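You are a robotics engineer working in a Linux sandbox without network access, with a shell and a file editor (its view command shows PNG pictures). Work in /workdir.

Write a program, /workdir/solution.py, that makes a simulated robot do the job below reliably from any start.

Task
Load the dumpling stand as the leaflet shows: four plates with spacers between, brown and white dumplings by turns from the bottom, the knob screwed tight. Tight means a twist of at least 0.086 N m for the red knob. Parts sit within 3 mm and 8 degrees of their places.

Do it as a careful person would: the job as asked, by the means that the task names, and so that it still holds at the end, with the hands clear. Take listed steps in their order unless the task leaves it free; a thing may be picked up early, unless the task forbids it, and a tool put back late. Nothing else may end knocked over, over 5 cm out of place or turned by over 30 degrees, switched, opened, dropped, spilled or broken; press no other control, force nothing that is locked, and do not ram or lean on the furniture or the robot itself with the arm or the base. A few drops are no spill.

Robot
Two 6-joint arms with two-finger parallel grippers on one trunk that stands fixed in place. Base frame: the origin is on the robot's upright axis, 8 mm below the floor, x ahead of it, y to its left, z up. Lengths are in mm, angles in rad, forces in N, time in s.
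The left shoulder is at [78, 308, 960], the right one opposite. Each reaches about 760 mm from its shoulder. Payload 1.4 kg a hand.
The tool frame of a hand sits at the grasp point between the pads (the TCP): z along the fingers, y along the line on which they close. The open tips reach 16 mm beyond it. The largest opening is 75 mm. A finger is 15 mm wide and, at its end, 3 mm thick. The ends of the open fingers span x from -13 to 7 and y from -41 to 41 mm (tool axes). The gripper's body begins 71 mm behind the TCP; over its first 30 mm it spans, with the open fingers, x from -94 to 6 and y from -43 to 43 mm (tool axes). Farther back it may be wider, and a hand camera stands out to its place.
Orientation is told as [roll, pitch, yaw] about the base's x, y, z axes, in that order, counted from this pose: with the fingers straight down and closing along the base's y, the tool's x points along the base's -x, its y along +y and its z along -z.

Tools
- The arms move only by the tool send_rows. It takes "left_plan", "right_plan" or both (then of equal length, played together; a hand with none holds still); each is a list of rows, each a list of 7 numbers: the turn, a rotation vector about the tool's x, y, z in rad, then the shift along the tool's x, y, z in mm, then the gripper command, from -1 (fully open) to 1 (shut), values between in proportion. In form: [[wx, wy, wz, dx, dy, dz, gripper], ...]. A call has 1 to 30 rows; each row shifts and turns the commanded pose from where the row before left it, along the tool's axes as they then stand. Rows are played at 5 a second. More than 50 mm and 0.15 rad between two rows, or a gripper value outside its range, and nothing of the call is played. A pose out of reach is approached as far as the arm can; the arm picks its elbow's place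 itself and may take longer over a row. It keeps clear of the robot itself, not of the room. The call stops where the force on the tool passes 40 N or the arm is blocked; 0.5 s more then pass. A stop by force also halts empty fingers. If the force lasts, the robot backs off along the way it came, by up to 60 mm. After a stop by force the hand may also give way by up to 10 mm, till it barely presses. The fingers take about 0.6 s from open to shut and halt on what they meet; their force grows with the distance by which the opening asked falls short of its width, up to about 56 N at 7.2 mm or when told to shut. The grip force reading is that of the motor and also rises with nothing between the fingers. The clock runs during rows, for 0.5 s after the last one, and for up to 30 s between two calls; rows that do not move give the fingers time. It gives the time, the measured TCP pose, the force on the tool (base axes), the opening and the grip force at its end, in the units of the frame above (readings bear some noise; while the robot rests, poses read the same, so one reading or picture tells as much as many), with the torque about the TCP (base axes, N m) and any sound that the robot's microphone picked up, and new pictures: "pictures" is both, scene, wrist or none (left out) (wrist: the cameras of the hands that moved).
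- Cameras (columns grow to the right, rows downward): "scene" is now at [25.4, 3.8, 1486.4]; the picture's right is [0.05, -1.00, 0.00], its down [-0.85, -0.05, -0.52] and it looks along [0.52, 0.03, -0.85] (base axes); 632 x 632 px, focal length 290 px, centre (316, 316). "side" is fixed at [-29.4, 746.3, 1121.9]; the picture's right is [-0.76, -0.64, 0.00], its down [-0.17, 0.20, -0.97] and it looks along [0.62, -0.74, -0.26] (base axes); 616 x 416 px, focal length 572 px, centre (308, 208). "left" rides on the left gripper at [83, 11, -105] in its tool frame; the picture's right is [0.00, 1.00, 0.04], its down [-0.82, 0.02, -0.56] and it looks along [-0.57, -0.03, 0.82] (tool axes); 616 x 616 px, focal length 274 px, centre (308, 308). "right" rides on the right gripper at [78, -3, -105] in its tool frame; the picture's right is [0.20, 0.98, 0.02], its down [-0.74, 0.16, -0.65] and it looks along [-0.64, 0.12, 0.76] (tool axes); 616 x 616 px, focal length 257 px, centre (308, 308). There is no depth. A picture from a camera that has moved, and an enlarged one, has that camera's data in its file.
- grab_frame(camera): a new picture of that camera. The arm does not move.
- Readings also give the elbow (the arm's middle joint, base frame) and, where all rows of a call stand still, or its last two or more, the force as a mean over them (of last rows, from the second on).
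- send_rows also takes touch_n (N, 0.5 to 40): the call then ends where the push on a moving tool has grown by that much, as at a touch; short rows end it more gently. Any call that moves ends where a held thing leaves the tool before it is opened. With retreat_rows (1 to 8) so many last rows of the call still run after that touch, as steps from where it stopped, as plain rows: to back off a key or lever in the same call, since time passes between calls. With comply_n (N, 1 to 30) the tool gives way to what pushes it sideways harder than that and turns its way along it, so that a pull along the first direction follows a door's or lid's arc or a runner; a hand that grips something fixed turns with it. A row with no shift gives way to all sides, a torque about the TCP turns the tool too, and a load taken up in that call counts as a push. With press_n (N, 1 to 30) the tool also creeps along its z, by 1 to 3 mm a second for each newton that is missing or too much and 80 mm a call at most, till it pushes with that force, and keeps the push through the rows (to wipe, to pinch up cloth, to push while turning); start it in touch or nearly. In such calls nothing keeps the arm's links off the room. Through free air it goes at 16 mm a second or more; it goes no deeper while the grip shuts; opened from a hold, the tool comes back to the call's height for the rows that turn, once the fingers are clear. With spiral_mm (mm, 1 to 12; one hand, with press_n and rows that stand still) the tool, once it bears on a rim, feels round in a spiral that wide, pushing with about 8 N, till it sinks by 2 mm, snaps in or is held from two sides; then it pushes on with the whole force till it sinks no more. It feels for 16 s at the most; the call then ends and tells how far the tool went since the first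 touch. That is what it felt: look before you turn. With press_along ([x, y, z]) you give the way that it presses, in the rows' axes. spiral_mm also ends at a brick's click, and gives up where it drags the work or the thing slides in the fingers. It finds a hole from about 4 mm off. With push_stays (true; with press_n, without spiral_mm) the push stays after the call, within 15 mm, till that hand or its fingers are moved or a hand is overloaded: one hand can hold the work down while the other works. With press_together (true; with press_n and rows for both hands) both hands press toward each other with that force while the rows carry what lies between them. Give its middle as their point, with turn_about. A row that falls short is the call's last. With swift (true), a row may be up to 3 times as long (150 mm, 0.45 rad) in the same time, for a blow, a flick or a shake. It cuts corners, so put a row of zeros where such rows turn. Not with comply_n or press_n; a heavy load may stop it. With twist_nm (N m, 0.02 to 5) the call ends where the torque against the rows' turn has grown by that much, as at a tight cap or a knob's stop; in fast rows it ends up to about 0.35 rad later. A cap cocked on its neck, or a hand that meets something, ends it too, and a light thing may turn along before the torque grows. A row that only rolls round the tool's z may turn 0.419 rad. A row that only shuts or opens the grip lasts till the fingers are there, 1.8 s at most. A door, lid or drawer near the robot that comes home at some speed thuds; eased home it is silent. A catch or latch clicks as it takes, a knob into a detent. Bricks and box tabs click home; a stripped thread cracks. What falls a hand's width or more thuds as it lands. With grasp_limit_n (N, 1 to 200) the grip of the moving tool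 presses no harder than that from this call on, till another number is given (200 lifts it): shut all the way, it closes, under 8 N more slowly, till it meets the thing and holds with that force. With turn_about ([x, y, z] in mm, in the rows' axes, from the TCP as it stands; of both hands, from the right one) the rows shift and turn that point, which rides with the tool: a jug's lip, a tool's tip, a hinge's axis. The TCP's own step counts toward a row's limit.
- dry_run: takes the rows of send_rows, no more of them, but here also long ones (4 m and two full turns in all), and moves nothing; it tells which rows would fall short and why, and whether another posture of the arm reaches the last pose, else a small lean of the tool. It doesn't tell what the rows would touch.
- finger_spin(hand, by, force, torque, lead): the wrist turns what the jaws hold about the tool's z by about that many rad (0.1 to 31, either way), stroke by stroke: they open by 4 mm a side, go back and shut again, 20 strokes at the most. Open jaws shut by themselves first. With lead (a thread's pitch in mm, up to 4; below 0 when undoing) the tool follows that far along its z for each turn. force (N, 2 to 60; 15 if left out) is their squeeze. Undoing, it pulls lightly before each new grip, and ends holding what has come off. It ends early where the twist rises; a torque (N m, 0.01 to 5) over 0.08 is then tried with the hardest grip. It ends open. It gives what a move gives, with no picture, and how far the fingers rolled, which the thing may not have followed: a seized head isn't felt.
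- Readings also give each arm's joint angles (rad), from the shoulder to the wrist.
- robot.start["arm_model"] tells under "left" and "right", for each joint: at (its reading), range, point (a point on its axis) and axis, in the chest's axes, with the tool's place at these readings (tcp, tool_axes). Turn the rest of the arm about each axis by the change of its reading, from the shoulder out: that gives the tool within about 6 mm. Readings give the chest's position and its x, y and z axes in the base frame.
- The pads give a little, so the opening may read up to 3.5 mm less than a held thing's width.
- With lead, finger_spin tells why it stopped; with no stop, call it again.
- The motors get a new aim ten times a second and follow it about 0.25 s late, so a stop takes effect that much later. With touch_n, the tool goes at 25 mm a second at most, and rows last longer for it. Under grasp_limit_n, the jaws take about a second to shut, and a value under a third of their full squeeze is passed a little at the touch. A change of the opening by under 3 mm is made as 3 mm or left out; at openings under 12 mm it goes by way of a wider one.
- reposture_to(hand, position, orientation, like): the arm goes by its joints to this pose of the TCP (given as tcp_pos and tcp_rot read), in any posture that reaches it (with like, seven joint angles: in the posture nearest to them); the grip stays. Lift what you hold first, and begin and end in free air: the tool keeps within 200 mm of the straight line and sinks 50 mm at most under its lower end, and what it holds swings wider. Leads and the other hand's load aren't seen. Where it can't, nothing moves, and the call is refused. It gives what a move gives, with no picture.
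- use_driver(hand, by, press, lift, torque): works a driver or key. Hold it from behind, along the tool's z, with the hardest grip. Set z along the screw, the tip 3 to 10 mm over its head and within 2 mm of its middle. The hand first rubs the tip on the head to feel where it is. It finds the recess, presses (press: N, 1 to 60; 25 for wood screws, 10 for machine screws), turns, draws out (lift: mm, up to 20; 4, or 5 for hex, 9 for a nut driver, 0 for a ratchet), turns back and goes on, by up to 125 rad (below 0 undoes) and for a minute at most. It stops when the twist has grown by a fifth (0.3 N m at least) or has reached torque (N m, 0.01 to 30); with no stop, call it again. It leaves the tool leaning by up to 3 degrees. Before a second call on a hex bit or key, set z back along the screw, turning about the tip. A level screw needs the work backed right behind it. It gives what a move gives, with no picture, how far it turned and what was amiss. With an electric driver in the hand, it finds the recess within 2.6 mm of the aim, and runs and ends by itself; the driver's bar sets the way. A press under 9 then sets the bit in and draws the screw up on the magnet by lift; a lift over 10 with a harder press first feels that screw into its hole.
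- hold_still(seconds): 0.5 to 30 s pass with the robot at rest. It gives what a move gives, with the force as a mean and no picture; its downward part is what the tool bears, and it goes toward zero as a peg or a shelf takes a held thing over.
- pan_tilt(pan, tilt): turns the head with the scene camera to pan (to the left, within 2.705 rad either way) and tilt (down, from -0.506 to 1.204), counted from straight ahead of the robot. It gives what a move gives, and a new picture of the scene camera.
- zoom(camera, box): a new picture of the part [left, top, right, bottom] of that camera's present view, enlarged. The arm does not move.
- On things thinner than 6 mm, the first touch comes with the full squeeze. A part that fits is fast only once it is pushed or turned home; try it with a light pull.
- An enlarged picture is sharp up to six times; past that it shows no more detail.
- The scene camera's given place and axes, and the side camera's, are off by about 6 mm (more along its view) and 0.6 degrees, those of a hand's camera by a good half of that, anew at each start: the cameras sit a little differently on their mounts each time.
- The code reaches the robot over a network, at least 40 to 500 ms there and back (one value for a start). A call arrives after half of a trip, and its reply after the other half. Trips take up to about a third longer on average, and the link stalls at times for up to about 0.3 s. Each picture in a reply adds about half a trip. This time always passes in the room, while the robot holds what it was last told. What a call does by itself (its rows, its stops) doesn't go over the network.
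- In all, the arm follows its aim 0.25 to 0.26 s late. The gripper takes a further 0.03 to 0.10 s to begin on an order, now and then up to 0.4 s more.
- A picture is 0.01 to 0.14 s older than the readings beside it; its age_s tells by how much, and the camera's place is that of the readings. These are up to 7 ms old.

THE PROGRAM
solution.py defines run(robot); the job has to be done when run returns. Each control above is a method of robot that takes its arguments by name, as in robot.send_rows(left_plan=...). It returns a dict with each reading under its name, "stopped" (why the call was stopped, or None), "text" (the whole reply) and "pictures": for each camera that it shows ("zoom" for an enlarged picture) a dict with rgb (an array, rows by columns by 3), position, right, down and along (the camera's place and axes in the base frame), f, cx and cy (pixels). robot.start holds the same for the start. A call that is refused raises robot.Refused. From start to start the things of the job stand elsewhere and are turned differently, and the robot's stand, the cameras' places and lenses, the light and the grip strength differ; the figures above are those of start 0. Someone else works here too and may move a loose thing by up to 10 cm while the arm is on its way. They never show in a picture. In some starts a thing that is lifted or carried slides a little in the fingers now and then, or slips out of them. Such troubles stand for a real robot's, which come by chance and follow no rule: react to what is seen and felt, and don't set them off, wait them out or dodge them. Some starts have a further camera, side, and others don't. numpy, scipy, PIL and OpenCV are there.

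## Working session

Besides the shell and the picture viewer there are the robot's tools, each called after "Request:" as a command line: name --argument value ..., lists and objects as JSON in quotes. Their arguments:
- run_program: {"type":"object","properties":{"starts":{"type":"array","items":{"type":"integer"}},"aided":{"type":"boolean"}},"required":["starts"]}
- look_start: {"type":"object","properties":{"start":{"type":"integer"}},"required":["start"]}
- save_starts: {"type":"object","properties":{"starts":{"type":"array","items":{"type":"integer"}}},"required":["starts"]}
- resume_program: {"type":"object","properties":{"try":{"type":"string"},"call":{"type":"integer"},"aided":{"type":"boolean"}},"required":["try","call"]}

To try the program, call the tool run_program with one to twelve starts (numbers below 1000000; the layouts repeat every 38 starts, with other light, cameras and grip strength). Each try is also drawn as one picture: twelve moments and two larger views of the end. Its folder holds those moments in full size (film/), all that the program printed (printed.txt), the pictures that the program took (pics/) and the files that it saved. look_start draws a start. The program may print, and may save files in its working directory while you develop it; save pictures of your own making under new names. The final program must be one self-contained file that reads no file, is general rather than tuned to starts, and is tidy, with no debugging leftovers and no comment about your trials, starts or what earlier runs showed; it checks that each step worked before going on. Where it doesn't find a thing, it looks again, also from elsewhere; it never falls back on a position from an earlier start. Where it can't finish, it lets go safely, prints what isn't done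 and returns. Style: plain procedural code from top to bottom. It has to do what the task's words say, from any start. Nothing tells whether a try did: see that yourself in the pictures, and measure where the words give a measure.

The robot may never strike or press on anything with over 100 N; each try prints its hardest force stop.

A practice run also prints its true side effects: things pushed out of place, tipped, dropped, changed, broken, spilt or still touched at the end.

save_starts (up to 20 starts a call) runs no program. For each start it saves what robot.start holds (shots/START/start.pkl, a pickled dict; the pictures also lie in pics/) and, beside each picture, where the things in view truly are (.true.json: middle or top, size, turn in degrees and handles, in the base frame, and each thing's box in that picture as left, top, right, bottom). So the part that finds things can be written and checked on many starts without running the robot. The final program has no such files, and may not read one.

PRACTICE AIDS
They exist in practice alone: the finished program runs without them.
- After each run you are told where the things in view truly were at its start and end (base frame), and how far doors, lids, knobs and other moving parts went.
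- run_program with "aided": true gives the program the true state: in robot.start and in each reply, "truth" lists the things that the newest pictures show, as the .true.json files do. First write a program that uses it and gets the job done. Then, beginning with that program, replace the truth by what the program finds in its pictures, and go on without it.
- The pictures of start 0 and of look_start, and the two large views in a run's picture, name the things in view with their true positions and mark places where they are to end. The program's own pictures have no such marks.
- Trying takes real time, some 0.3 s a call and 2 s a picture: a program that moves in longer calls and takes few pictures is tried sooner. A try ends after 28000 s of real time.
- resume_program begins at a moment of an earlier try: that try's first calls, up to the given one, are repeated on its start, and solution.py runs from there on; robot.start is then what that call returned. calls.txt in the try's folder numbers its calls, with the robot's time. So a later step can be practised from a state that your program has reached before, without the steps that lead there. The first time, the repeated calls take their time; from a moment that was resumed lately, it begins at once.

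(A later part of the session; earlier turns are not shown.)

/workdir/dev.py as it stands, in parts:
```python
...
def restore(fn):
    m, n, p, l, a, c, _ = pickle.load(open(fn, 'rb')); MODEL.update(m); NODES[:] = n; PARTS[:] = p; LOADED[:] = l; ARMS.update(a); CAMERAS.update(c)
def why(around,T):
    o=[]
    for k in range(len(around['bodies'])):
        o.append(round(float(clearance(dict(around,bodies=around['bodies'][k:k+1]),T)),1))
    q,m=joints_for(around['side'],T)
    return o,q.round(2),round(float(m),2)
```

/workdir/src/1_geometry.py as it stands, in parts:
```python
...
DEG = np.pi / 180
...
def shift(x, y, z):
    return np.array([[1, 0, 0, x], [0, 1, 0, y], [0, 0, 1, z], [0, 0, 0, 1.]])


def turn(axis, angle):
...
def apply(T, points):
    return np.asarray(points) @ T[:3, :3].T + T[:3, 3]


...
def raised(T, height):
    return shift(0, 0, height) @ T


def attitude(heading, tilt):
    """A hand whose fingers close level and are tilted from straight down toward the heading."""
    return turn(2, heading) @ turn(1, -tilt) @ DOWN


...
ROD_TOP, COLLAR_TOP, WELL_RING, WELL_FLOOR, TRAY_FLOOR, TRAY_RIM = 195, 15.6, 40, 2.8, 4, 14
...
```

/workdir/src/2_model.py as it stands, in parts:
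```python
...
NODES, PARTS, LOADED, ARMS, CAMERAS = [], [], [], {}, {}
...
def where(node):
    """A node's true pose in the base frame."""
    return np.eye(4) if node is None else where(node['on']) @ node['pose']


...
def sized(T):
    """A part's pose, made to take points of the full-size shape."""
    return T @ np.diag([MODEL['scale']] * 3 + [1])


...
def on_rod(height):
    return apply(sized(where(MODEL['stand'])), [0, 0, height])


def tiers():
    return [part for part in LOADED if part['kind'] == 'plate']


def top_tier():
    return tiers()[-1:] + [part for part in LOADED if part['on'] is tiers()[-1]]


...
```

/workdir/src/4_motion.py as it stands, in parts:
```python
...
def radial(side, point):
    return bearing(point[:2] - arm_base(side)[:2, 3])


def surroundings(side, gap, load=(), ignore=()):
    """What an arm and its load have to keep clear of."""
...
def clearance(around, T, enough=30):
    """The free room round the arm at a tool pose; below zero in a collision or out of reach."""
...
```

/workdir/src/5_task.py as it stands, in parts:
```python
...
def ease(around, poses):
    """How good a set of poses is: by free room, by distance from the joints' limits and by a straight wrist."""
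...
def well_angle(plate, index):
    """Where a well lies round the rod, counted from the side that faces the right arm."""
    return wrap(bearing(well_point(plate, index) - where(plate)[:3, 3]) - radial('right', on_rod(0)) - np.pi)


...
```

```bash
cd /workdir && head -c 29000 src/5_task.py
```

```text
# ---------------------------------------------------------------- getting to know the scene

def park(robot, side):
    travel(robot, side, shift(230, 470 * SIDE[side], 1030) @ attitude(40 * DEG * SIDE[side], 15 * DEG))


def view(robot, side, point, distance, swing, tilt):
    """Brings an empty hand's camera to about that view of a point, swung away from the other arm."""
    around = surroundings(side, 75)
    options = []
    for far, aside, lean in itertools.product((0, 40, 80, 120, -40), (0, -12, 12, -24), (0, -10, 10, 20)):
        T = (shift(*point) @ attitude(radial(side, point) - SIDE[side] * (swing + aside) * DEG, (tilt + lean) * DEG)
             @ shift(.34 * (distance + far) - 83, 0, 105 - .94 * (distance + far)))
        options.append((3 * clearance(around, T, 45) - abs(far) / 4 - abs(aside) - abs(lean), T))
    ARMS[side]['grip'] = -1
    travel(robot, side, max(options, key=lambda option: option[0])[1])


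def watch(robot, side):
    view(robot, side, on_rod(120), 350, 30, 42)


def doubt_stand(slack=2):
    """After a touch the stand may stand a little elsewhere, and its plates may have turned or tipped."""
    stand = MODEL['stand']
    T = where(stand)
    attach(stand, MODEL['board'], shift(*T[:2, 3], 0) @ turn(2, bearing(T[:3, 0])), [slack, slack, .7, .003, .003, .02])
    for plate in tiers():
        loosen(plate, np.array([.1, .1, .05, .01, .01, .02]) * (2.5 if plate is tiers()[-1] else 1))


def survey(robot):
    """Looks the table over with the arms aside, and finds every part that is not where it was."""
    stand = MODEL['stand']
    for side in SIDE:
        park(robot, side)
    look(robot, [])
    spots = [np.array([480, y, 750]) for y in (0, 330, -330)]
    pictures = [snap(robot, 'scene', spot, 540) for spot in spots]
    if LOADED and match(pictures[0], tiers()[-1])[0] < .55:
        doubt_stand(10)
        steps = range(-110, 111, 22)
        seek(pictures[0], stand, [shift(x, y, 0) for x in steps for y in steps], [stand] + LOADED[-5:])
        find_turn(pictures[0], tiers()[-1], -np.pi, np.pi)
    for picture in pictures:
        study(picture)
    for part in parts(state='loose', seen=False):
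        if not (part is stand and LOADED):
            part['state'] = 'missing'
    find_missing(pictures)
    for side, spot in (('right', spots[0]), ('left', spots[0]), ('left', spots[1]), ('right', spots[2])):
        if parts(state='missing') and not held(side):
            view(robot, side, spot, 350, 0, 10)
            picture = snap(robot, side, spot, 540)
            study(picture)
            find_missing([picture])
            park(robot, side)
    find_tray(pictures)
    if stand['state'] == 'missing':
        raise RuntimeError('the stand is nowhere to be seen')


def find_turn(picture, node, low, high):
    """Finds how far, between two angles, the stand or its top plate has turned."""
    loosen(node, [0, 0, 0, 0, 0, .06])
    moves = [turn(2, angle) for angle in np.linspace(low, high, int(abs(high - low) / (8 * DEG)) + 2)]
    seek(picture, node, moves, top_tier())


def calibrate(robot):
    for side in SIDE:
        for offset, distance, swing, tilt in (((-40, 60, 0), 330, 0, 25), ((-60, 280, 0), 250, -30, 20),
                                              ((-40, -80, 0), 250, -25, 35), ((0, 120, 0), 230, 35, 40)):
            view(robot, side, on_rod(0) + np.multiply(offset, (1, SIDE[side], 1)), distance, swing, tilt)
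            look(robot, [side])
        watch(robot, side)
        look(robot, [side])


# ---------------------------------------------------------------- choosing grips

PAD = shift(-1, 0, -10)
GRIP_HEIGHT = {'stand': 186, 'plate': 22, 'spacer': 19.5, 'dumpling': 18, 'knob': 34}
GRIP_WIDTH = {'stand': 8, 'plate': 18, 'spacer': 18, 'dumpling': 33, 'knob': 31}
GRIP_FORCE = {'stand': 200, 'plate': 40, 'spacer': 25, 'dumpling': 1.5, 'knob': 30}
TILTS = {'stand': (55, 70, 85), 'plate': (45, 50, 53, 54.5), 'spacer': (45, 50, 53, 54.5),
         'dumpling': (0, 30, 40, 45, 50, 55), 'knob': (45, 52, 57)}
SWINGS = np.arange(-100, 101, 10) * DEG


def heading_of(T):
    return bearing(T[:3, 1]) - np.pi / 2


def gripping(part, heading, tilt):
    """The tool pose that has a part between the pads, the fingertips 8.5 mm lower but off its floor."""
    T = sized(where(part))
    point = apply(T, [0, 0, GRIP_HEIGHT[part['kind']]])
    if lean_of(where(part)) > 25 * DEG and part['kind'] != 'knob':
        point = middle(part) + [0, 0, 3]
    return shift(*point) @ shift(0, 0, 6 * (np.cos(tilt) + abs(np.sin(tilt))) - 8.5) @ attitude(heading, tilt) @ PAD


def placing(kind, in_hand, point, heading, lean=0):
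    """The tool pose that rests a held part on a point, upright or with a lean toward the heading."""
    T = turn(2, heading) @ turn(1, lean)
    if abs(lean) > 10 * DEG:
        corners = apply(sized(T), np.vstack([body['corners'] for body in SOLIDS[kind]]))
        T = shift(*-corners[:, :2].mean(0), -corners[:, 2].min()) @ T
    return shift(*point) @ T @ turn(2, -heading_of(inv(in_hand))) @ inv(in_hand)


def ease(around, poses):
    """How good a set of poses is: by free room, by distance from the joints' limits and by a straight wrist."""
    room = min(clearance(around, T, 10) for T in poses)
    margin = min(joints_for(around['side'], T)[1] for T in poses)
    swing = wrap(heading_of(poses[0]) - radial(around['side'], poses[0][:3, 3]))
    score = room + 3 * min(room - 3, 0) + 15 * min(margin, .35) - 2 * swing ** 2
    return score + RNG.normal(0, max(MODEL['troubles'] - 1, 0)) if room > 0 else -np.inf


def best_heading(side, part, in_hand, target):
    """The score and the heading with which a part so held is best lowered onto a target."""
    kind, point = part['kind'], target['point']
    around = surroundings(side, GRIP_WIDTH[kind] * MODEL['scale'] + 7, ignore=[part] + tiers())
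    options = []
    for heading in radial(side, point) + SWINGS:
        T = placing(kind, in_hand, point, heading, target.get('lean', 0))
        askew = wrap(bearing((T @ in_hand)[:3, 0]) - radial('right', point), 120 * DEG) * (kind == 'plate')
        options.append((ease(around, [T, raised(T, target['lift'])]) - 8 * abs(askew), heading))
    return max(options)


def best_grip(choices, targets):
    """The part, arm, heading, tilt and target that serve best, or None."""
    best, found = -np.inf, None
    for part, side in itertools.product(choices, SIDE):
        kind = part['kind']
        around = surroundings(side, GRIP_WIDTH[kind] * MODEL['scale'] + 12, ignore=[part] + tiers() * on_stand(part))
        tilts, headings = TILTS[kind], radial(side, middle(part)) + SWINGS
        if lean_of(where(part)) > 25 * DEG:
            tilts, headings = range(-55, 56, 10), bearing(where(part)[:3, 2]) + np.array([0, np.pi])
        across = max(0, -SIDE[side] * (middle(part) - on_rod(0))[1] - 80) / 5
        for tilt in np.array(tilts) * DEG:
            picks = [(ease(around, [T, raised(T, 30)]) - across, heading, T)
                     for heading in headings for T in [gripping(part, heading, tilt)]]
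            for first, heading, T in sorted(picks, key=lambda pick: -pick[0])[:8 if kind == 'plate' else 2]:
                for target in targets if first + 15.3 > best else []:
                    score = first + best_heading(side, part, inv(T) @ where(part), target)[0]
                    if score > best:
                        best, found = score, (part, side, heading, tilt, target)
    trace('plan', best, found)
    return found


def on_stand(part):
    return bool(norm((middle(part) - on_rod(0))[:2]) < RADIUS['plate'] and middle(part)[2] > on_rod(25)[2])


def room_at(point, but):
    """The distance from a point on the board to the nearest loose part, but one."""
    return min([norm(point[:2] - middle(part)[:2]) - RADIUS[part['kind']] - 15 * (part['kind'] == 'stand')
                for part in parts(state='loose') if part is not but] + [999])


def free_places(part):
    """The nearest places that this part, or one as large, has left free."""
    homes = [apply(where(MODEL['board']), other['home']) for other in PARTS
             if 'home' in other and RADIUS[other['kind']] >= RADIUS[part['kind']]]
    homes = [home for home in homes if room_at(home, part) > .9 * RADIUS[part['kind']]]
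    return sorted(homes, key=lambda home: norm(home - middle(part)) + abs(home[0] - 400))[:4]


# ---------------------------------------------------------------- picking and placing

def pick(robot, part, side, heading, tilt):
    arm, kind = ARMS[side], part['kind']
    width = GRIP_WIDTH[kind] * MODEL['scale']
    arm['grip'] = 1 - (width + 14) / 37.5
    T = gripping(part, heading, tilt)
    out = (way_out(surroundings(side, width + 14, ignore=[part]), T) - T)[:3, 3]

    def goal(share):
        return shift(*share * out) @ gripping(part, heading, tilt)

    travel(robot, side, goal(1))
    loosen(part, np.r_[2 * norm(where(part)[:2, :3], axis=0), 0, 0, .03])
    look(robot, [side])
    if not (part['seen'] or LOADED and kind == 'stand' and tiers()[-1]['seen']):
        raise RuntimeError(f'the {kind} is not where it was')
    glide(robot, side, goal(.45))
    settle(robot, side, goal(.45), 2, 3)
    glide(robot, side, raised(goal(0), 3), 4)
    look(robot, [side])
    settle(robot, side, goal(0), .9, .7)
    gap = set_fingers(robot, side, 0, GRIP_FORCE[kind])
    trace('note', 'gap', gap, width)
    if not .7 * width < gap < width + 4:
        raise RuntimeError(f'the fingers did not get hold of the {kind}')
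    in_hand = inv(where(arm)) @ where(part)
    in_hand = shift(0, -apply(sized(in_hand), [0, 0, GRIP_HEIGHT[kind]])[1], 0) @ in_hand
    attach(part, arm, in_hand, [1, 1, .7, .03, .03, .05]).update(state='held', side=side)
    glide(robot, side, raised(where(arm), 30))
    picture = snap(robot, side)
    if kind == 'plate':
        seek(picture, part, [turn(2, angle * DEG) for angle in range(-24, 25, 6)], [part])
    study(picture)


def let_go(robot, side, part, parent):
    """Opens the fingers a little and draws them off."""
    attach(part, parent, inv(where(parent)) @ where(part), [1.5, 1.5, 2, .04, .04, .05])['state'] = 'loose'
    set_fingers(robot, side, ARMS[side]['gap'] + 9)
    back_off(robot, side)


def back_off(robot, side):
    arm = ARMS[side]
    glide(robot, side, way_out(surroundings(side, arm['gap'], held(side)), where(arm)))


def sight(robot, side, part, point, width):
    """Measures a held part, which may have slid in the fingers, against the stand."""
    for slack in (1, 3, 6):
        loosen(part, slack * np.array([.7, .7, 1, .025, .025, .025]))
        loosen(MODEL['stand'], [slack - 1, slack - 1, 0, 0, 0, 0])
        look(robot, [side, OTHER[side]], point, width)
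        if part['seen'] and not part['doubts'] and any(base['seen'] for base in [MODEL['stand']] + tiers()[-1:]):
            return
    raise RuntimeError(f"the held {part['kind']} or the stand is not where it should be")


def set_down(robot, side, part, target):
    """Puts the held part down on the board."""
    heading = best_heading(side, part, part['pose'], target)[1]
    goal = placing(part['kind'], part['pose'], target['point'], heading, target.get('lean', 0))
    travel(robot, side, raised(goal, 35))
    loosen(part, [1, 1, 1, .03, .03, .03])
    look(robot, [side])
    goal = placing(part['kind'], part['pose'], target['point'], heading, target.get('lean', 0))
    glide(robot, side, raised(goal, 8), 4)
    settle(robot, side, raised(goal, 3), 3, 1)
    dip(robot, side, 4)
    let_go(robot, side, part, MODEL['board'])


def set_aside(robot, choices):
    """Stands a part up at a free place, or at least lays it there, for a better grip the next time."""
    for leans, part in itertools.product(((0,), (22, -22), (90, -90)), choices):
        allowed = part['kind'] == 'dumpling' or leans[0] == 0 or (leans[0] == 90 and part['kind'] != 'plate')
        grip = allowed and best_grip([part], [{'point': point, 'lift': 35, 'lean': lean * DEG}
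                                              for point in free_places(part) for lean in leans])
        if grip:
            pick(robot, *grip[:4])
            set_down(robot, grip[1], part, grip[4])
            survey(robot)
            return
    raise RuntimeError(f"no {choices[0]['kind']} can be reached")


def make_room(robot):
    """Moves the stand, as little as will do, if it is out of an arm's reach or hemmed in."""
    stand = MODEL['stand']

    def fits(point, spare):
        far = max(norm(point[:2] - where(arm['on'])[:2, 3]) for arm in ARMS.values())
        rim = norm(MODEL['tray'][:, :2] - point[:2], axis=1).min(initial=999)
        return far < 668 - spare and room_at(point, stand) > 58 + spare and (rim > 62 or not spare)

    if not fits(on_rod(0), 0):
        steps = sorted(itertools.product(range(-160, 21, 5), range(-120, 121, 5), [0]), key=norm)
        points = (on_rod(0) + step for step in steps if fits(on_rod(0) + step, 12))
        grip = best_grip([stand], [{'point': point, 'lift': 35} for point in itertools.islice(points, 1)])
        if grip:
            pick(robot, *grip[:4])
            set_down(robot, grip[1], stand, grip[4])
            inspect(robot, 5)


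def inspect(robot, slack=2):
    """Looks at the stand with both hands."""
    for side in sorted(SIDE, key=lambda side: norm(where(ARMS[side])[:2, 3] - on_rod(0)[:2])):
        watch(robot, side)
    doubt_stand(slack)
    look(robot, SIDE, on_rod(95), 260)


def fetch(robot, kind, colour, target):
    """Gets such a part into a hand so that it can go to the target. Gives arm, part, and heading and lean."""
    for _ in range(5):
        for part in parts(state='held'):
            watch(robot, OTHER[part['side']])
            score, *hold = max((score - 100 * abs(lean), heading, lean) for lean in (0, .035, -.035) for score, heading
                               in [best_heading(part['side'], part, part['pose'], dict(target, lean=lean))])
            trace('note', 'hold', score, np.degrees(hold), 'tilt', 180 - lean_of(part['pose']) / DEG)
            if score > -np.inf:
                return part['side'], part, hold
            put_back(robot, part)
            survey(robot)
        choices = parts(kind=kind, colour=colour, state='loose')
        choices = [part for part in choices if on_stand(part)] or choices
        if not choices:
            raise RuntimeError(f'no further {colour} {kind} is to be seen')
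        for side in SIDE:
            watch(robot, side)
        grip = best_grip(choices, [target])
        if grip:
            pick(robot, *grip[:4])
        else:
            set_aside(robot, choices)
    raise RuntimeError(f'no {kind} can be brought to the stand')


def put_back(robot, part):
    targets = [{'point': point, 'lift': 35, 'lean': lean * DEG} for point in free_places(part) for lean in (0, 90, -90)]
    set_down(robot, part['side'], part, max(targets, key=lambda target: best_heading(
        part['side'], part, part['pose'], target)[0] - 30 * abs(target['lean'])))


# ---------------------------------------------------------------- loading the stand

def level(part):
    return apply(inv(sized(where(MODEL['stand']))), where(part)[:3, 3])[2]


def stack_height():
    return COLLAR_TOP + sum(HEIGHT[part['kind']] for part in LOADED if part['kind'] in ('plate', 'spacer'))


def start_on_rod(robot, side, part, hold):
    """Brings the held part's hole over the rod's tip, and feels that it goes on."""
    def goal(height):
        return placing(part['kind'], part['pose'], on_rod(ROD_TOP + height), *hold)

    travel(robot, side, goal(22))
    sight(robot, side, part, on_rod(130), 280)
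    for _ in range(5):
        settle(robot, side, goal(7), .9, 2)
        sight(robot, side, part, on_rod(ROD_TOP), 170)
        settle(robot, side, goal(2.5), .5, 1.5)
        dip(robot, side, 17)
        trace('note', 'dip', level(part) - ROD_TOP, (where(part)[:3, 3] - on_rod(ROD_TOP))[:2])
        if level(part) < ROD_TOP - (5 if part['kind'] == 'knob' else 8):
            return
        dip(robot, side, -16)
        doubt_stand()
    raise RuntimeError(f"the {part['kind']} does not go onto the rod")


def thread(robot, kind, colour):
    """Lowers a plate or a spacer down the rod."""
    height = stack_height()
    side, part, hold = fetch(robot, kind, colour, {'point': on_rod(height), 'lift': ROD_TOP + 22 - height})
    start_on_rod(robot, side, part, hold)
    lowered = False
    try:
        for stage in np.linspace(level(part), height + 1, int((ROD_TOP - height) / 35) + 2)[1:]:
            glide(robot, side, placing(kind, part['pose'], on_rod(stage), *hold), 3)
            if level(part) > stage + 12:
                break
        lowered = level(part) < height + 7
    except RuntimeError as trouble:
        print(trouble)
    trace('note', 'lowered', level(part) - height)
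    let_go(robot, side, part, MODEL['stand'])
    seat = shift(0, 0, height * MODEL['scale']) @ turn(2, bearing(part['pose'][:3, 0]))
    attach(part, MODEL['stand'], seat, [.4, .4, 1, .015, .015, .08])
    inspect(robot)
    trace('note', 'placed', part['seen'], vector(inv(seat) @ part['pose']))
    if not (part['seen'] or lowered and not part['doubts']):
        raise RuntimeError(f'the {kind} does not sit on the stand')
    return part


def well_point(plate, index):
    return apply(sized(where(plate)) @ WELLS[index], [0, 0, WELL_FLOOR])


def well_angle(plate, index):
    """Where a well lies round the rod, counted from the side that faces the right arm."""
    return wrap(bearing(well_point(plate, index) - where(plate)[:3, 3]) - radial('right', on_rod(0)) - np.pi)


def turn_plate(robot, plate, index, goal):
    """Turns the top plate with the right hand's shut fingertips in an empty well."""
    def pose(angle, height, tilt):
        toward = radial('right', on_rod(0))
        point = apply(shift(*where(plate)[:3, 3]) @ sized(turn(2, toward + angle)), [-WELL_RING, 0, WELL_FLOOR])
        return raised(shift(*point), height) @ attitude(toward + .45 * angle, tilt * DEG) @ shift(-6, 0, -15)

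    angle = well_angle(plate, index)
    around = surroundings('right', 0, ignore=top_tier())
    tilt = max((40, 45, 50, 55), key=lambda t: ease(around, [pose(a, 0, t) for a in np.linspace(angle, goal, 9)]))
    ARMS['right']['grip'] = 1
    travel(robot, 'right', pose(angle, 40, tilt))
    look(robot, SIDE, middle(plate), 200)
    if not plate['seen']:
        raise RuntimeError('the top plate is not where it was')
    glide(robot, 'right', pose(angle, 5, tilt), 5)
    settle(robot, 'right', pose(angle, 2, tilt), 2, 1.2)
    for _ in range(6):
        left = np.clip(goal - well_angle(plate, index), -70 * DEG, 70 * DEG)
        trace('note', 'turn left', left / DEG, 'slip', (angle - well_angle(plate, index)) / DEG)
        if abs(left) < 2 * DEG or abs(angle - well_angle(plate, index)) > 25 * DEG:
            break
        arc = np.linspace(angle, angle + left, int(abs(left) / (4 * DEG)) + 3)
        follow(robot, 'right', [pose(a, 0, tilt) for a in np.r_[angle, angle, arc]], learn=0, push=.8)
        angle += left
        doubt_stand()
        picture = snap(robot, 'left', middle(plate), 200)
        find_turn(picture, plate, 0, left)
        study(picture)
    glide(robot, 'right', raised(where(ARMS['right']), 45))
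    inspect(robot)


def present_well(robot, plate):
    """Turns an empty well into reach; before the last dumpling, in line with the wells below."""
    empty = [i for i in range(3) if not any(part['on'] is plate and part['well'] == i for part in LOADED)]
    for _ in range(4):
        in_line = -60 * DEG + wrap(well_angle(tiers()[0], 0) + 60 * DEG, 120 * DEG) * (len(tiers()) > 1)
        goal, allowed = np.clip(in_line, -72 * DEG, -48 * DEG), 10 * DEG
        if len(empty) == 1:
            goal = min(in_line + 120 * DEG * (in_line < -45 * DEG), 75 * DEG)
            allowed = (3.5 if len(tiers()) > 1 else 10) * DEG
        index = min(empty, key=lambda i: abs(well_angle(plate, i) - .3 * goal))
        if abs(well_angle(plate, index) - goal) < allowed or any(map(on_stand, parts(state='loose'))):
            break
        turn_plate(robot, plate, index, goal)
    return index


def set_in(robot, kind, colour):
    """Sets a dumpling into a well of the top plate."""
    plate = tiers()[-1]
    index = plate['next'] = plate['next'] if parts(state='held') else present_well(robot, plate)
    side, part, hold = fetch(robot, kind, colour, {'point': well_point(plate, index), 'lift': 35})

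    def goal(height):
        return placing(kind, part['pose'], well_point(plate, index) + [0, 0, height], *hold)

    travel(robot, side, goal(35))
    sight(robot, side, part, well_point(plate, index), 200)
    glide(robot, side, goal(6), 4)
    sight(robot, side, part, well_point(plate, index), 200)
    settle(robot, side, goal(1.8), .6, .9)
    let_go(robot, side, part, plate)
    part['pose'] = shift(*part['pose'][:2, 3], WELL_FLOOR)
    inspect(robot)
    miss = part['pose'][:2, 3] - MODEL['scale'] * WELLS[index][:2, 3]
    trace('note', 'placed', part['seen'], miss, part['pose'][2, 3], lean_of(part['pose']) / DEG)
    if not part['seen'] or norm(miss) > 2.2 + .1 * MODEL['troubles'] or lean_of(part['pose']) > 6 * DEG:
        raise RuntimeError('the dumpling does not sit in the middle of its well')
    part['well'] = index
    return part


def set_knob(robot, kind, colour):
    side, knob, hold = fetch(robot, kind, colour, {'point': on_rod(ROD_TOP - 8), 'lift': 30})
    start_on_rod(robot, side, knob, hold)
    let_go(robot, side, knob, MODEL['stand'])
    inspect(robot)
    trace('note', 'placed', knob['seen'], knob['pose'][:3, 3], level(knob), lean_of(knob['pose']) / DEG)
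    if not knob['seen']:
        raise RuntimeError('the knob does not sit on the rod')
    return knob


def screw_down(robot, knob):
    pass


STEPS = [step for colour in ('brown', 'white', 'brown', 'white')
         for step in [(thread, 'plate', 'steel')] + [(set_in, 'dumpling', colour)] * 3 + [(thread, 'spacer', 'black')]]
STEPS[-1] = (set_knob, 'knob', 'red')


def recover(robot):
    """Frees the hands after a mishap and looks where everything is."""
    for side, arm in ARMS.items():
        for part in held(side):
            if set_fingers(robot, side, 0, GRIP_FORCE[part['kind']]) < .6 * GRIP_WIDTH[part['kind']]:
                part['state'] = 'loose' if part is MODEL['stand'] else 'missing'
        if arm['grip'] == 1 and not held(side):
            set_fingers(robot, side, arm['gap'] + 9)
        if clearance(surroundings(side, arm['gap']), where(arm)) < 25:
            back_off(robot, side)
    if MODEL['stand']['state'] == 'held':
        put_back(robot, MODEL['stand'])
    doubt_stand()
    survey(robot)


def get_ready(robot):
    picture = take_readings(robot.pan_tilt(pan=0, tilt=1))['pictures']['scene']
    attach(CAMERAS['scene'], None, read_camera(picture), [5, 5, 8, .01, .01, .01])
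    survey(robot)
    calibrate(robot)


def load(robot):
    while len(LOADED) < len(STEPS):
        action, kind, colour = STEPS[len(LOADED)]
        trace('step', len(LOADED), kind)
        try:
            if MODEL['troubles'] or any(part['doubts'] > 2 for part in parts(state='loose')):
                recover(robot)
            if not parts(state='held'):
                make_room(robot)
            LOADED.append(action(robot, kind, colour))
            LOADED[-1]['state'] = 'placed'
            MODEL['troubles'] = 0
        except RuntimeError as trouble:
            trace('note', 'TROUBLE', trouble)
            MODEL['troubles'] += 1
            if MODEL['troubles'] > 6:
                raise
    trace('step', 20, 'screw')
    screw_down(robot, LOADED[-1])


def run(robot):
    build_model(robot.start)
    get_ready(robot)
    load(robot)
```

```bash
cd /workdir && cat src/9_dev.py mk.sh sm.sh tr.sh ed.py dev.py; cat mont.py; ls; ls runs/011_start13 | head -30
```

```text
import pickle, sys, os, traceback, time, copy
np.set_printoptions(precision=2, suppress=True, linewidth=250)
DEV = {'n': 0, 'fits': [], 'log': [], 'out': None, 't': 0, 'last': {}}
RESUME = None
def say(*a):
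    if DEV['out'] is None: DEV['out'] = open('trace.txt', 'w')
    print(f"[{DEV['n']} {DEV['t']:.0f}s]", *[f'{x:.2f}' if isinstance(x, float) else x for x in a], file=DEV['out'], flush=True)
def nm(p): return (p['colour'] if p['kind'] == 'dumpling' else p['kind'])[:2] + str([i for i, x in enumerate(PARTS) if x is p][0])
def caller():
    f = sys._getframe(2); o = []
    while f and f.f_code.co_name not in ('run', 'load'): o.append(f.f_code.co_name); f = f.f_back
    return '<'.join([n for n in o[1:] if n != 'look'][:2])
def state(): return (dict(MODEL, views={k: dict(v, rgb=np.zeros(v['rgb'].shape[:2] + (0,))) for k, v in MODEL['views'].items()}), NODES, PARTS, LOADED, ARMS, CAMERAS, DEV['n'])
def restore(fn):
    m, n, p, l, a, c, DEV['n'] = pickle.load(open(fn, 'rb')); MODEL.update(m); NODES[:] = n; PARTS[:] = p; LOADED[:] = l; ARMS.update(a); CAMERAS.update(c)
def trace(what, *a):
    if what == 'fit': DEV['fits'].append(a)
    elif what == 'look':
        pic = a[0]; name = [k for k, v in CAMERAS.items() if v is pic['camera']][0]; im = pic['rgb'].copy(); F = [t for t in DEV['fits'] if t[0] is pic]; DEV['fits'] = []
        for t in F:
            ok = t[3] >= .55 and t[4] <= 30
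            for u in t[2][::2]: cv2.circle(im, tuple(int(v) for v in np.clip((u - .5) * 16, -1e5, 1e5)), 8, (0, 255, 255) if ok else (255, 0, 255), -1, cv2.LINE_AA, 4)
        k = 1 if name == 'scene' else -1
        cv2.imwrite(f"o{pic.get('n', 0):04d}.jpg", im[::k, ::k, ::-1], [1, 88])
        say('look', name, caller(), f"s={MODEL['scale']:.3f}", len(F), ' '.join(f"{nm(t[1])}{'*' * (t[1]['state'] == 'held')}:{t[3]:.2f}/{t[4]:.0f}" + ('(%.1f %.1f %.1f|%.1f %.1f)' % (*t[7][:3], norm(t[7][3:5]) / DEG, t[7][5] / DEG) if t[1]['state'] == 'held' or t[4] > 8 else '') for t in F if t[1]['state'] == 'held' or t[3] < .55 or t[4] > 8))
    elif what == 'drive': say('  drive', a[0], a[1], a[2].astype(int), (a[3] * 1e3).round(1), 'F', DEV['last'].get(a[0] + '_ft_force'), 'gap', DEV['last'].get(a[0] + '_finger_gap'))
    elif what == 'settle': say(' settle', caller(), *a)
    elif what == 'plan': b = a[1]; say('PLAN', float(a[0]), *([nm(b[0]), middle(b[0]).round(), b[1], np.degrees(b[2:4]).round(), b[4]['point'].round(), b[4].get('lean', '')] if b else []))
    elif what == 'note': say('NOTE', *a)
    elif what == 'seek': DEV['fits'] = []; say('seek', nm(a[0]), np.array(a[1]) if len(a[1]) < 20 else (np.argmax(a[1]), np.sort(a[1])[-4:]))
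    elif what == 'candidate':
        if a[2] and (DEV['n'] > 8 or a[0]['state'] != 'loose' or lean_of(a[0]['pose']) > .3): say('FOUND' if a[0]['state'] == 'loose' else 'cand', nm(a[0]), float(a[1]), middle(a[0]).round(), 'lean', lean_of(a[0]['pose']) / DEG, *[float(t[3]) for t in DEV['fits'][-1:]])
        DEV['fits'] = []
    elif what == 'step': say('STEP', *a, [(nm(p), p['doubts']) for p in known_parts() if p['doubts'] > 1]); pickle.dump(state(), open(f"c{DEV['n']:04d}.pkl", 'wb'))
class Proxy:
    def __init__(s, robot): s.r = robot; s.start = robot.start; s.Refused = robot.Refused; s.truth = {}; s.keep('start', {}, robot.start)
    def keep(s, name, kw, r):
        for p in (r.get('pictures') or {}).values(): p['n'] = DEV['n']
        DEV['log'].append((name, kw, {k: ({c: {a: b for a, b in p.items() if a != 'rgb'} for c, p in v.items()} if k == 'pictures' else v) for k, v in r.items()}))
        if 'time_s' in r: DEV['t'] = r['time_s']; DEV['last'] = r
        extra = [l for l in r['text'].split('\n') if l and not l.startswith(('left_', 'right_', 'time_s', 'chest', 'head')) and 'times; it has' not in l and l != 'taken' and 'joints allow' not in l]
        if extra and name != 'start': say('TEXT', name, extra)
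        for i, t in enumerate(r.get('truth') or []):
            v = (*t['centre'], t.get('tilt'), t.get('yaw')); old = s.truth.setdefault(t['name'], set())
            if v not in old and name != 'start' and (DEV['n'] > 30 or t['name'] == 'stand foot'): say('TRUTH', t['name'], v)
            old.add(v)
    def __getattr__(s, name):
        def call(**kw):
            r = getattr(s.r, name)(**kw); DEV['n'] += 1; s.keep(name, kw, r); return r
        return call
_run = run
def run(robot):
    try:
        if RESUME: restore(RESUME); load(Proxy(robot))
        else: _run(Proxy(robot))
    except BaseException: say(traceback.format_exc()); print(traceback.format_exc().splitlines()[-1])
    finally: pickle.dump(DEV['log'], open('log.pkl', 'wb')); say('END', len(LOADED), 'cpu', time.process_time())
#!/bin/sh
cat /workdir/src/[1-9]_*.py "$@" > /workdir/solution.py
#!/bin/bash
# sm.sh run-prefix [max lines]
for d in /workdir/runs/$1*; do echo "== $(basename $d)"; awk '/STEP/{st=$4" "$5} /TROUBLE|TEXT|END|FOUND|^[A-Za-z]*Error/{print "("st") "$0}' $d/trace.txt | sed 's/; the commanded pose is now the measured one//; s/NOTE TROUBLE/!/' | cut -c1-${W:-150} | head -${2:-25}; done
#!/bin/bash
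# tr.sh run from to [exclude-regex]
awk -v a=$2 -v b=$3 '{ if (match($0,/^\[[0-9]+/)) n=substr($0,2,RLENGTH-1)+0; if (n>=a && n<=b) print }' /workdir/runs/$1/trace.txt | grep -v -E "taken|joints allow|${4:-@@@}" | cut -c1-${W:-170}
G='/workdir/src/1_geometry.py'; M='/workdir/src/2_model.py'; V='/workdir/src/3_vision.py'; O='/workdir/src/4_motion.py'; K='/workdir/src/5_task.py'; D='/workdir/src/9_dev.py'
def sub(f,a,b):
    s=open(f).read(); assert s.count(a)==1,(f,a,s.count(a)); open(f,'w').write(s.replace(a,b))
def redef(f,name,new):
    import re
    s=open(f).read(); a=s.index('\ndef '+name+'(')+1; m=re.search(r'\n\n\n\S',s[a:]); b=a+m.start()+1 if m else len(s)
    open(f,'w').write(s[:a]+new.lstrip('\n')+s[b:] if new else s[:a]+s[b+2:])
import numpy as np, pickle, cv2, time, sys
np.set_printoptions(precision=2,suppress=True,linewidth=200)
import glob
for f in sorted(glob.glob('/workdir/src/[1-8]_*.py')): exec(compile(open(f).read(),f,'exec'))
TR=[]
def trace(*a): TR.append(a)
def overlay(pic):
    im=pic['rgb'].copy()
    for t in TR:
        if t[0]=='fit' and t[1] is pic:
            ok=t[4]>=.55 and t[5]<=30
            for u in t[3]: cv2.circle(im,tuple(int(v) for v in np.clip((u-.5)*16,-1e5,1e5)),10,(0,255,255) if ok else (255,0,255),-1,cv2.LINE_AA,4)
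    return im
def grid(ims,cols,sz,fn='pics/m.png'):
    ims=[cv2.resize(i,(sz,sz),interpolation=cv2.INTER_AREA) for i in ims]
    while len(ims)%cols: ims.append(ims[0]*0)
    cv2.imwrite(fn,np.vstack([np.hstack(ims[i:i+cols]) for i in range(0,len(ims),cols)])[...,::-1])
NAMES={'stand foot':('stand','steel'),'steamer plate':('plate','steel'),'brown dumpling':('dumpling','brown'),'white dumpling':('dumpling','white'),'black spacer':('spacer','black')}
def compare(truth):
    E=[]
    for t in truth:
        k,c=NAMES[t['name']]
        d=[apply(sized(where(p)),[0,0,HEIGHT[k]/2])-t['centre'] for p in parts(kind=k,colour=c) if p['state']!='missing']
        E.append(min(d,key=norm) if d else np.full(3,999))
    return np.array(E)
def aligned(truth):
    E=compare(truth); P=np.array([t['centre'] for t in truth]); P=P-P.mean(0); E=E-E.mean(0)
    w=np.cross([0,0,1],P); E=E-w*(E*w).sum()/(w*w).sum(); k=(E*P).sum()/(P*P).sum()
    return E-k*P,k
def restore(fn):
    m, n, p, l, a, c, _ = pickle.load(open(fn, 'rb')); MODEL.update(m); NODES[:] = n; PARTS[:] = p; LOADED[:] = l; ARMS.update(a); CAMERAS.update(c)
def why(around,T):
    o=[]
    for k in range(len(around['bodies'])):
        o.append(round(float(clearance(dict(around,bodies=around['bodies'][k:k+1]),T)),1))
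    q,m=joints_for(around['side'],T)
    return o,q.round(2),round(float(m),2)
import sys
from PIL import Image, ImageDraw
out=sys.argv[1]; cols=int(sys.argv[2]); sz=int(sys.argv[3]); fs=sys.argv[4:]
ims=[Image.open(f).convert('RGB') for f in fs]
rows=(len(ims)+cols-1)//cols
h=max(int(sz*i.height/i.width) for i in ims)
M=Image.new('RGB',(cols*sz,rows*h))
for k,i in enumerate(ims):
    j=i.resize((sz,int(sz*i.height/i.width)),Image.LANCZOS)
    d=ImageDraw.Draw(j); d.text((3,3),'/'.join(fs[k].split('/')[-3:]),fill=(255,255,0))
    M.paste(j,((k%cols)*sz,(k//cols)*h))
M.save(out)
C0.pkl
C13.pkl
C4.pkl
C8.pkl
V4.pkl
an.py
ba1.py
base.py
cal1.py
cal2.py
cal3.py
dev.py
dims.py
ed.py
fake.py
kin.py
mk.sh
mont.py
pics
runs
shots
sm.sh
solution.py
src
src_v1
start0
t1.py
t2.py
t3.py
t4.py
t5.py
t6.py
t7.py
t8.py
tr.sh
vis0.py
x1.py
c0026.pkl
c0054.pkl
c0080.pkl
c0083.pkl
c0093.pkl
c0102.pkl
c0111.pkl
c0138.pkl
c0161.pkl
calls.txt
film
film.png
log.pkl
o0004.jpg
o0005.jpg
o0006.jpg
o0008.jpg
o0010.jpg
o0012.jpg
o0014.jpg
o0016.jpg
o0018.jpg
o0020.jpg
o0022.jpg
o0024.jpg
o0026.jpg
o0028.jpg
o0031.jpg
o0035.jpg
o0037.jpg
```

```bash
cd /workdir && ./tr.sh runs/011_start13 66 90 "drive" | cut -c1-330
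```

```text
awk: fatal: cannot open file `/workdir/runs/runs/011_start13/trace.txt' for reading: No such file or directory
```

```bash
cd /workdir && W=260 ./tr.sh 011_start13 52 86 ; echo ======; W=260 ./tr.sh 011_start6 72 90
```

```text
[52 117s]   drive left 15 [ 1  1 -1  1 -1  1] [-1.4 -3.2 10.8  2.7 -7.2  2.7] F [-2.5, -0.1, -1.3] gap 75.00
[53 117s] look left inspect<thread s=0.974 14 
[54 117s] look right inspect<thread s=0.974 6 
[54 117s] NOTE placed True [ 0.41 -0.1   0.27  0.   -0.    0.  ]
[54 117s] STEP 1 dumpling []
[54 117s] PLAN 30.44 br6 [ 503. -430.  757.] right [-16.  45.] [547. -95. 760.] 
[55 123s]   drive right 16 [-1  1 -1 -1 -1  1] [ -1.8  -0.6   5.1 -11.4  -2.6  -1.4] F [-1.3, 1.6, 0.5] gap 46.00
[56 123s] look right pick<fetch s=0.974 9 
[57 125s]   drive right 5 [-1  1 -1 -1 -1 -1] [ 0.3 -3.6  2.   0.9  2.2  0.6] F [-1.7, 0.0, 0.4] gap 46.00
[57 125s]  settle pick<fetch right 0 [-0.25  0.53  0.87]
[58 127s]   drive right 5 [-1  1 -1 -1  1  1] [ 0.5  0.7  6.3  3.5 -0.2 -0.8] F [-1.2, 0.5, 0.8] gap 46.00
[59 127s] look right pick<fetch s=0.974 7 
[60 128s]   drive right 1 [ 0  1  0  1  1 -1] [-0.  -0.8 -0.  -4.9  2.3  0.5] F [-0.9, 0.2, 1.2] gap 46.00
[61 129s]   drive right 1 [ 0  0  0 -1  0  1] [ 0.   0.   0.   0.5 -0.   0.6] F [0.7, -0.9, -0.5] gap 46.00
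[61 129s]  settle pick<fetch right 2 [-0.45  0.21 -0.2 ]
[62 132s] NOTE gap 31.20 32.13
[63 134s] TRUTH brown dumpling (490.0, -420.0, 798.0, 0, -16.0)
[63 134s]   drive right 5 [ 1 -1 -1  1 -1  1] [ 0.3 -2.8 -3.2  0.7  1.8 -3.3] F [0.4, -0.4, -1.0] gap 31.20
[64 134s] look right pick<fetch s=0.974 8 br6*:0.91/1(-0.3 0.5 0.0|0.4 -0.2)
[64 134s] NOTE hold 15.00 [2.87 0.  ] tilt 45.39
[65 140s] TRUTH brown dumpling (533.0, -87.0, 822.0, 1, 3.0)
[65 140s]   drive right 23 [ 1  1 -1  1 -1  1] [ 0.3  2.7 -3.3  2.  -1.2 -0.3] F [-1.8, -0.8, 0.4] gap 31.20
[66 140s] look right sight<set_in s=0.973 6 br6*:0.97/0(-0.3 -0.1 0.2|0.2 -0.0)
[67 140s] look left sight<set_in s=0.973 7 br6*:1.00/0(-0.5 0.1 0.1|0.1 -0.0)
[68 143s] TRUTH brown dumpling (534.0, -91.0, 791.0, 0, 3.0)
[68 143s]   drive right 8 [-1  1  1 -1 -1  1] [ 3.6  0.5 -5.1  2.5 -2.7  1.7] F [0.0, -0.2, -0.5] gap 31.20
[69 143s] look right sight<set_in s=0.973 7 br6*:0.99/1(-0.2 0.1 -0.2|0.1 -0.1)
[70 143s] look left sight<set_in s=0.973 5 
[71 144s] TRUTH brown dumpling (534.0, -89.0, 789.0, 0, 4.0)
[71 144s]   drive right 1 [ 0  1  0 -1  1 -1] [-0.   2.1  0.  -6.5 -1.6  4.8] F [-1.0, -0.3, 0.1] gap 31.20
[72 145s] TRUTH brown dumpling (536.0, -88.0, 790.0, 1, 4.0)
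[72 145s]   drive right 1 [ 0  0  0 -1  0  0] [-0.   0.   0.   3.6  0.  -0. ] F [0.3, 0.9, -0.5] gap 31.20
[73 146s]   drive right 1 [0 1 0 0 0 0] [ 0.   3.  -0.   7.4 -0.  -0. ] F [-0.4, -1.0, 0.4] gap 31.20
[74 148s] TRUTH brown dumpling (533.0, -90.0, 788.0, 0, 4.0)
[74 148s]   drive right 1 [0 0 0 1 0 0] [ -0.   0.   0. -14.   0.   0.] F [-1.3, 0.3, -0.2] gap 31.20
[75 148s] TRUTH brown dumpling (535.0, -88.0, 789.0, 0, 4.0)
[75 148s]   drive right 1 [ 0  0  0 -1  0  1] [ 0.  -0.  -0.   0.5 -6.8  3.3] F [-0.1, 0.4, 0.4] gap 31.20
[75 148s]  settle set_in right 5 [ 0.38 -0.22 -1.03]
[76 150s] TRUTH brown dumpling (535.0, -88.0, 787.0, 0, 4.0)
[77 153s]   drive right 10 [ 1 -1  1  1 -1  1] [ 0.7 -5.1 -0.8 10.6 -0.9  0.9] F [1.9, 0.7, -0.7] gap 40.20
[78 157s]   drive right 15 [-1  1 -1  1  1 -1] [-2.9 -9.8  6.2  0.4  7.7 -6.7] F [-1.5, 0.0, -1.0] gap 75.00
[79 157s] look left inspect<set_in s=0.973 14 
[80 157s] look right inspect<set_in s=0.973 7 
[80 157s] NOTE placed True [-0.03  0.32] 3.46 0.16
[80 157s] STEP 2 dumpling []
[81 161s] TRUTH stand foot (568.0, -110.0, 844.0, 2, -9.0)
[81 161s] TRUTH brown dumpling (536.0, -88.0, 788.0, 2, 4.0)
[81 161s] TRUTH steamer plate (567.0, -111.0, 779.0, 2, -7.0)
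[81 161s]   drive right 15 [ 1  1 -1 -1 -1  1] [ 6.3  5.9  7.2 -2.7 -0.2  2.7] F [-2.0, -2.5, 0.7] gap 0.00
[82 161s] look left turn_plate<present_well s=0.973 10 pl2:0.30/1 st4:0.17/0
[83 161s] look right turn_plate<present_well s=0.973 6 pl2:0.48/1 pl1:0.58/16(-0.6 0.6 -2.0|0.2 0.1)
[83 161s] NOTE TROUBLE the top plate is not where it was
[83 161s] STEP 2 dumpling []
[84 163s] TRUTH stand foot (566.0, -110.0, 844.0, 1, -9.0)
[84 163s] TRUTH brown dumpling (535.0, -88.0, 788.0, 1, 5.0)
[84 163s] TRUTH steamer plate (567.0, -111.0, 779.0, 1, -6.0)
[85 166s] TRUTH stand foot (566.0, -111.0, 843.0, 0, -9.0)
[85 166s] TRUTH steamer plate (566.0, -111.0, 778.0, 0, -6.0)
[85 166s]   drive right 9 [-1 -1 -1  1  1 -1] [-2.  -6.3 -6.1  8.4  0.6 -1.3] F [-0.7, 0.2, -1.7] gap 10.00
[86 172s]   drive left 28 [ 1  1 -1  1  1  1] [-6.  -4.2 -0.9  5.3  4.1 -9.3] F [-0.3, -0.2, -0.1] gap 75.00
======
[72 169s] look right sight<set_in s=0.941 6 br6*:0.95/0(-0.2 0.1 -0.0|0.4 0.1)
[73 169s] look left sight<set_in s=0.941 7 br6*:1.00/0(-0.0 -0.1 0.1|0.2 -0.4)
[74 172s] TRUTH brown dumpling (392.0, -87.0, 793.0, 4, -164.0)
[74 172s]   drive right 8 [-1  1  1 -1  1 -1] [ 1.9  5.9 -6.8  2.5 -2.2  5.2] F [0.6, 0.7, 0.6] gap 27.80
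[75 172s] look right sight<set_in s=0.941 7 br6*:0.97/0(-0.1 0.1 -0.1|0.2 0.1)
[76 172s] look left sight<set_in s=0.941 6 br6*:1.00/0(-0.0 -0.1 0.1|0.2 -0.4)
[77 175s] TRUTH brown dumpling (392.0, -86.0, 788.0, 4, -164.0)
[77 175s]   drive right 1 [ 0  1  0 -1  1  0] [-0.   1.5 -0.  -7.8  3.5 -0. ] F [-1.5, -0.3, 0.2] gap 27.80
[78 176s] TRUTH brown dumpling (393.0, -84.0, 789.0, 4, -164.0)
[78 176s]   drive right 1 [ 0  0  0 -1  0  1] [-0.   0.  -0.   1.7 -0.   1.4] F [0.2, -0.7, 0.1] gap 27.80
[78 176s]  settle set_in right 2 [-0.09 -0.17 -0.82]
[79 177s] TRUTH brown dumpling (395.0, -85.0, 787.0, 0, -165.0)
[80 180s]   drive right 9 [ 1 -1 -1  1 -1  1] [1.2 2.7 1.4 4.5 1.  3. ] F [0.0, -0.4, -1.1] gap 36.80
[81 187s]   drive right 17 [-1  1 -1  1  1 -1] [ 3.2 -4.6 -1.3 -0.8  1.2  1.4] F [-0.9, 0.8, -1.7] gap 74.80
[82 187s] look left inspect<set_in s=0.941 17 
[83 187s] look right inspect<set_in s=0.941 8 
[83 187s] NOTE placed True [ 1.05 -1.08] 3.38 0.11
[83 187s] STEP 2 dumpling []
[84 192s] TRUTH stand foot (429.0, -99.0, 842.0, 2, -111.0)
[84 192s] TRUTH brown dumpling (396.0, -84.0, 788.0, 2, -165.0)
[84 192s] TRUTH steamer plate (428.0, -100.0, 779.0, 2, -115.0)
[84 192s]   drive right 15 [ 1  1 -1 -1 -1  1] [ 5.7  5.1  0.1 10.3 -0.5 -0.3] F [-0.9, -2.1, 0.6] gap 0.00
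[85 192s] look left turn_plate<present_well s=0.941 11 pl3:0.39/4 st4:0.12/0
[86 192s] look right turn_plate<present_well s=0.941 7 pl3:0.51/4 pl0:0.67/14(-1.3 0.9 -1.8|0.2 0.3) pl1:0.48/19(-0.3 0.2 -1.4|0.2 -0.1) sp19:0.87/12(-0.4 -0.5 0.2|0.0 -0.3)
[86 192s] NOTE TROUBLE the top plate is not where it was
[86 192s] STEP 2 dumpling []
[87 195s] TRUTH stand foot (427.0, -97.0, 843.0, 2, -111.0)
[87 195s] TRUTH brown dumpling (395.0, -83.0, 788.0, 2, -165.0)
[87 195s] TRUTH steamer plate (427.0, -99.0, 780.0, 2, -115.0)
[88 198s]   drive right 10 [-1 -1 -1  1  1 -1] [-2.1 -1.7  1.3 -3.  -0.3  5.5] F [1.3, 1.6, -0.2] gap 9.90
[89 204s]   drive left 25 [ 1  1 -1  1  1 -1] [ 1.1  3.2 -0.6  0.5  2.7  0.9] F [-0.6, -0.6, -1.2] gap 74.50
[90 210s]   drive right 23 [-1  1 -1  1 -1  1] [ 3.1 -7.5 -5.2  7.7 -4.8  4.3] F [-0.4, 0.4, -0.7] gap 9.90
```

```bash
cd /workdir && python3 mont.py pics/m.png 4 400 runs/011_start13/o0079.jpg runs/011_start13/o0080.jpg runs/011_start13/o0082.jpg runs/011_start13/o0083.jpg runs/011_start6/o0082.jpg runs/011_start6/o0083.jpg runs/011_start6/o0085.jpg runs/011_start6/o0086.jpg
cat > t9.py <<'E'
from dev import *
for fn in ('runs/011_start13/c0080.pkl','runs/011_start6/c0083.pkl'):
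    restore(fn)
    plate=tiers()[-1]
    empty = [i for i in range(3) if not any(part['on'] is plate and part['well'] == i for part in LOADED)]
    goal=-60*DEG
    index = min(empty, key=lambda i: abs(well_angle(plate, i) - .3 * goal))
    def pose(angle, height, tilt):
        toward = radial('right', on_rod(0))
        point = apply(shift(*where(plate)[:3, 3]) @ sized(turn(2, toward + angle)), [-WELL_RING, 0, WELL_FLOOR])
        return raised(shift(*point), height) @ attitude(toward + .45 * angle, tilt * DEG) @ shift(-6, 0, -15)
    angle = well_angle(plate, index)
    print('angle',angle/DEG,[well_angle(plate,i)/DEG for i in range(3)], CAMERAS['right']['pose'][:3,3])
    around = surroundings('right', 0, ignore=top_tier())
    for t in (40,45,50,55,60):
        print(t, ease(around, [pose(a, 0, t) for a in np.linspace(angle, goal, 9)]), [round(float(clearance(around,pose(a,0,t))),1) for a in np.linspace(angle, goal, 9)], why(around,pose(angle,40,t)))
E
export OMP_NUM_THREADS=1 OPENBLAS_NUM_THREADS=1; python3 t9.py
```

```text
angle 64.09416712173412 [np.float64(-175.92919391546428), np.float64(-55.91686394668965), np.float64(64.09416712173412)] [  78.14   -8.67 -102.03]
40 10.873742980260223 [5.5, 7.9, 9.6, 10.0, 10.3, 10.1, 9.3, 8.3, 6.3] ([6.5, 18.5, 6.1, 25.1, 30.0, 30.0, 30.0, 30.0], array([ 0.2 ,  0.74,  1.58,  0.24,  0.4 , -0.52]), 0.78)
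45 8.52154841648709 [7.6, 3.9, 8.9, 9.6, 9.9, 9.7, 8.8, 9.3, 9.2] ([18.1, 19.6, 12.9, 30.0, 30.0, 30.0, 30.0, 30.0], array([ 0.18,  0.71,  1.69,  0.09,  0.45, -0.51]), 0.81)
50 -inf [2.7, -1.6, 4.1, 9.1, 9.5, 9.2, 8.4, 9.1, 8.6] ([21.7, 21.3, 22.8, 30.0, 30.0, 30.0, 30.0, 30.0], array([ 0.16,  0.69,  1.79, -0.06,  0.5 , -0.49]), 0.83)
55 -inf [0.7, -5.9, 2.0, 1.2, 2.1, 8.7, 6.7, 8.6, 8.1] ([23.5, 21.4, 30.0, 30.0, 26.0, 16.5, 30.0, 30.0], array([ 0.14,  0.68,  1.88, -0.22,  0.56, -0.46]), 0.84)
60 -inf [-0.7, -8.4, 0.5, -11.5, 0.1, 0.5, 0.5, 0.5, 0.5] ([24.3, 21.4, 30.0, 30.0, 17.9, 12.0, 30.0, 30.0], array([ 0.12,  0.69,  1.95, -0.39,  0.61, -0.42]), 0.83)
angle 65.8939537467776 [np.float64(-174.1228665007543), np.float64(-54.11229981322366), np.float64(65.8939537467776)] [  74.29   -2.4  -102.51]
40 8.940011839279453 [4.4, 6.4, 7.8, 8.8, 9.2, 9.2, 8.4, 7.2, 5.5] ([5.4, 18.1, 6.3, 25.3, 30.0, 30.0, 30.0, 30.0], array([ 0.29,  0.41,  2.1 ,  0.08,  0.46, -0.62]), 0.94)
45 8.198110102055676 [4.6, 7.7, 8.5, 9.1, 9.6, 9.4, 4.3, 3.7, 8.8] ([16.5, 18.8, 15.5, 30.0, 30.0, 30.0, 30.0, 30.0], array([ 0.26,  0.39,  2.18, -0.05,  0.52, -0.61]), 0.86)
50 -inf [-1.6, -0.9, 8.0, 8.7, 9.1, 8.9, 4.4, 1.0, 8.7] ([20.5, 19.6, 25.1, 30.0, 30.0, 30.0, 30.0, 30.0], array([ 0.23,  0.38,  2.26, -0.19,  0.59, -0.59]), 0.79)
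55 -inf [-6.2, -5.8, 1.8, 3.1, 8.0, 8.4, 5.3, 2.0, 8.1] ([22.1, 19.8, 30.0, 30.0, 30.0, 16.2, 30.0, 30.0], array([ 0.2 ,  0.39,  2.33, -0.34,  0.65, -0.56]), 0.72)
60 -inf [-10.8, -11.5, 0.5, -8.0, 1.6, 0.5, -2.6, -4.1, 1.1] ([23.4, 20.1, 30.0, 30.0, 23.7, 2.5, 30.0, 30.0], array([ 0.17,  0.42,  2.39, -0.51,  0.72, -0.53]), 0.65)
```

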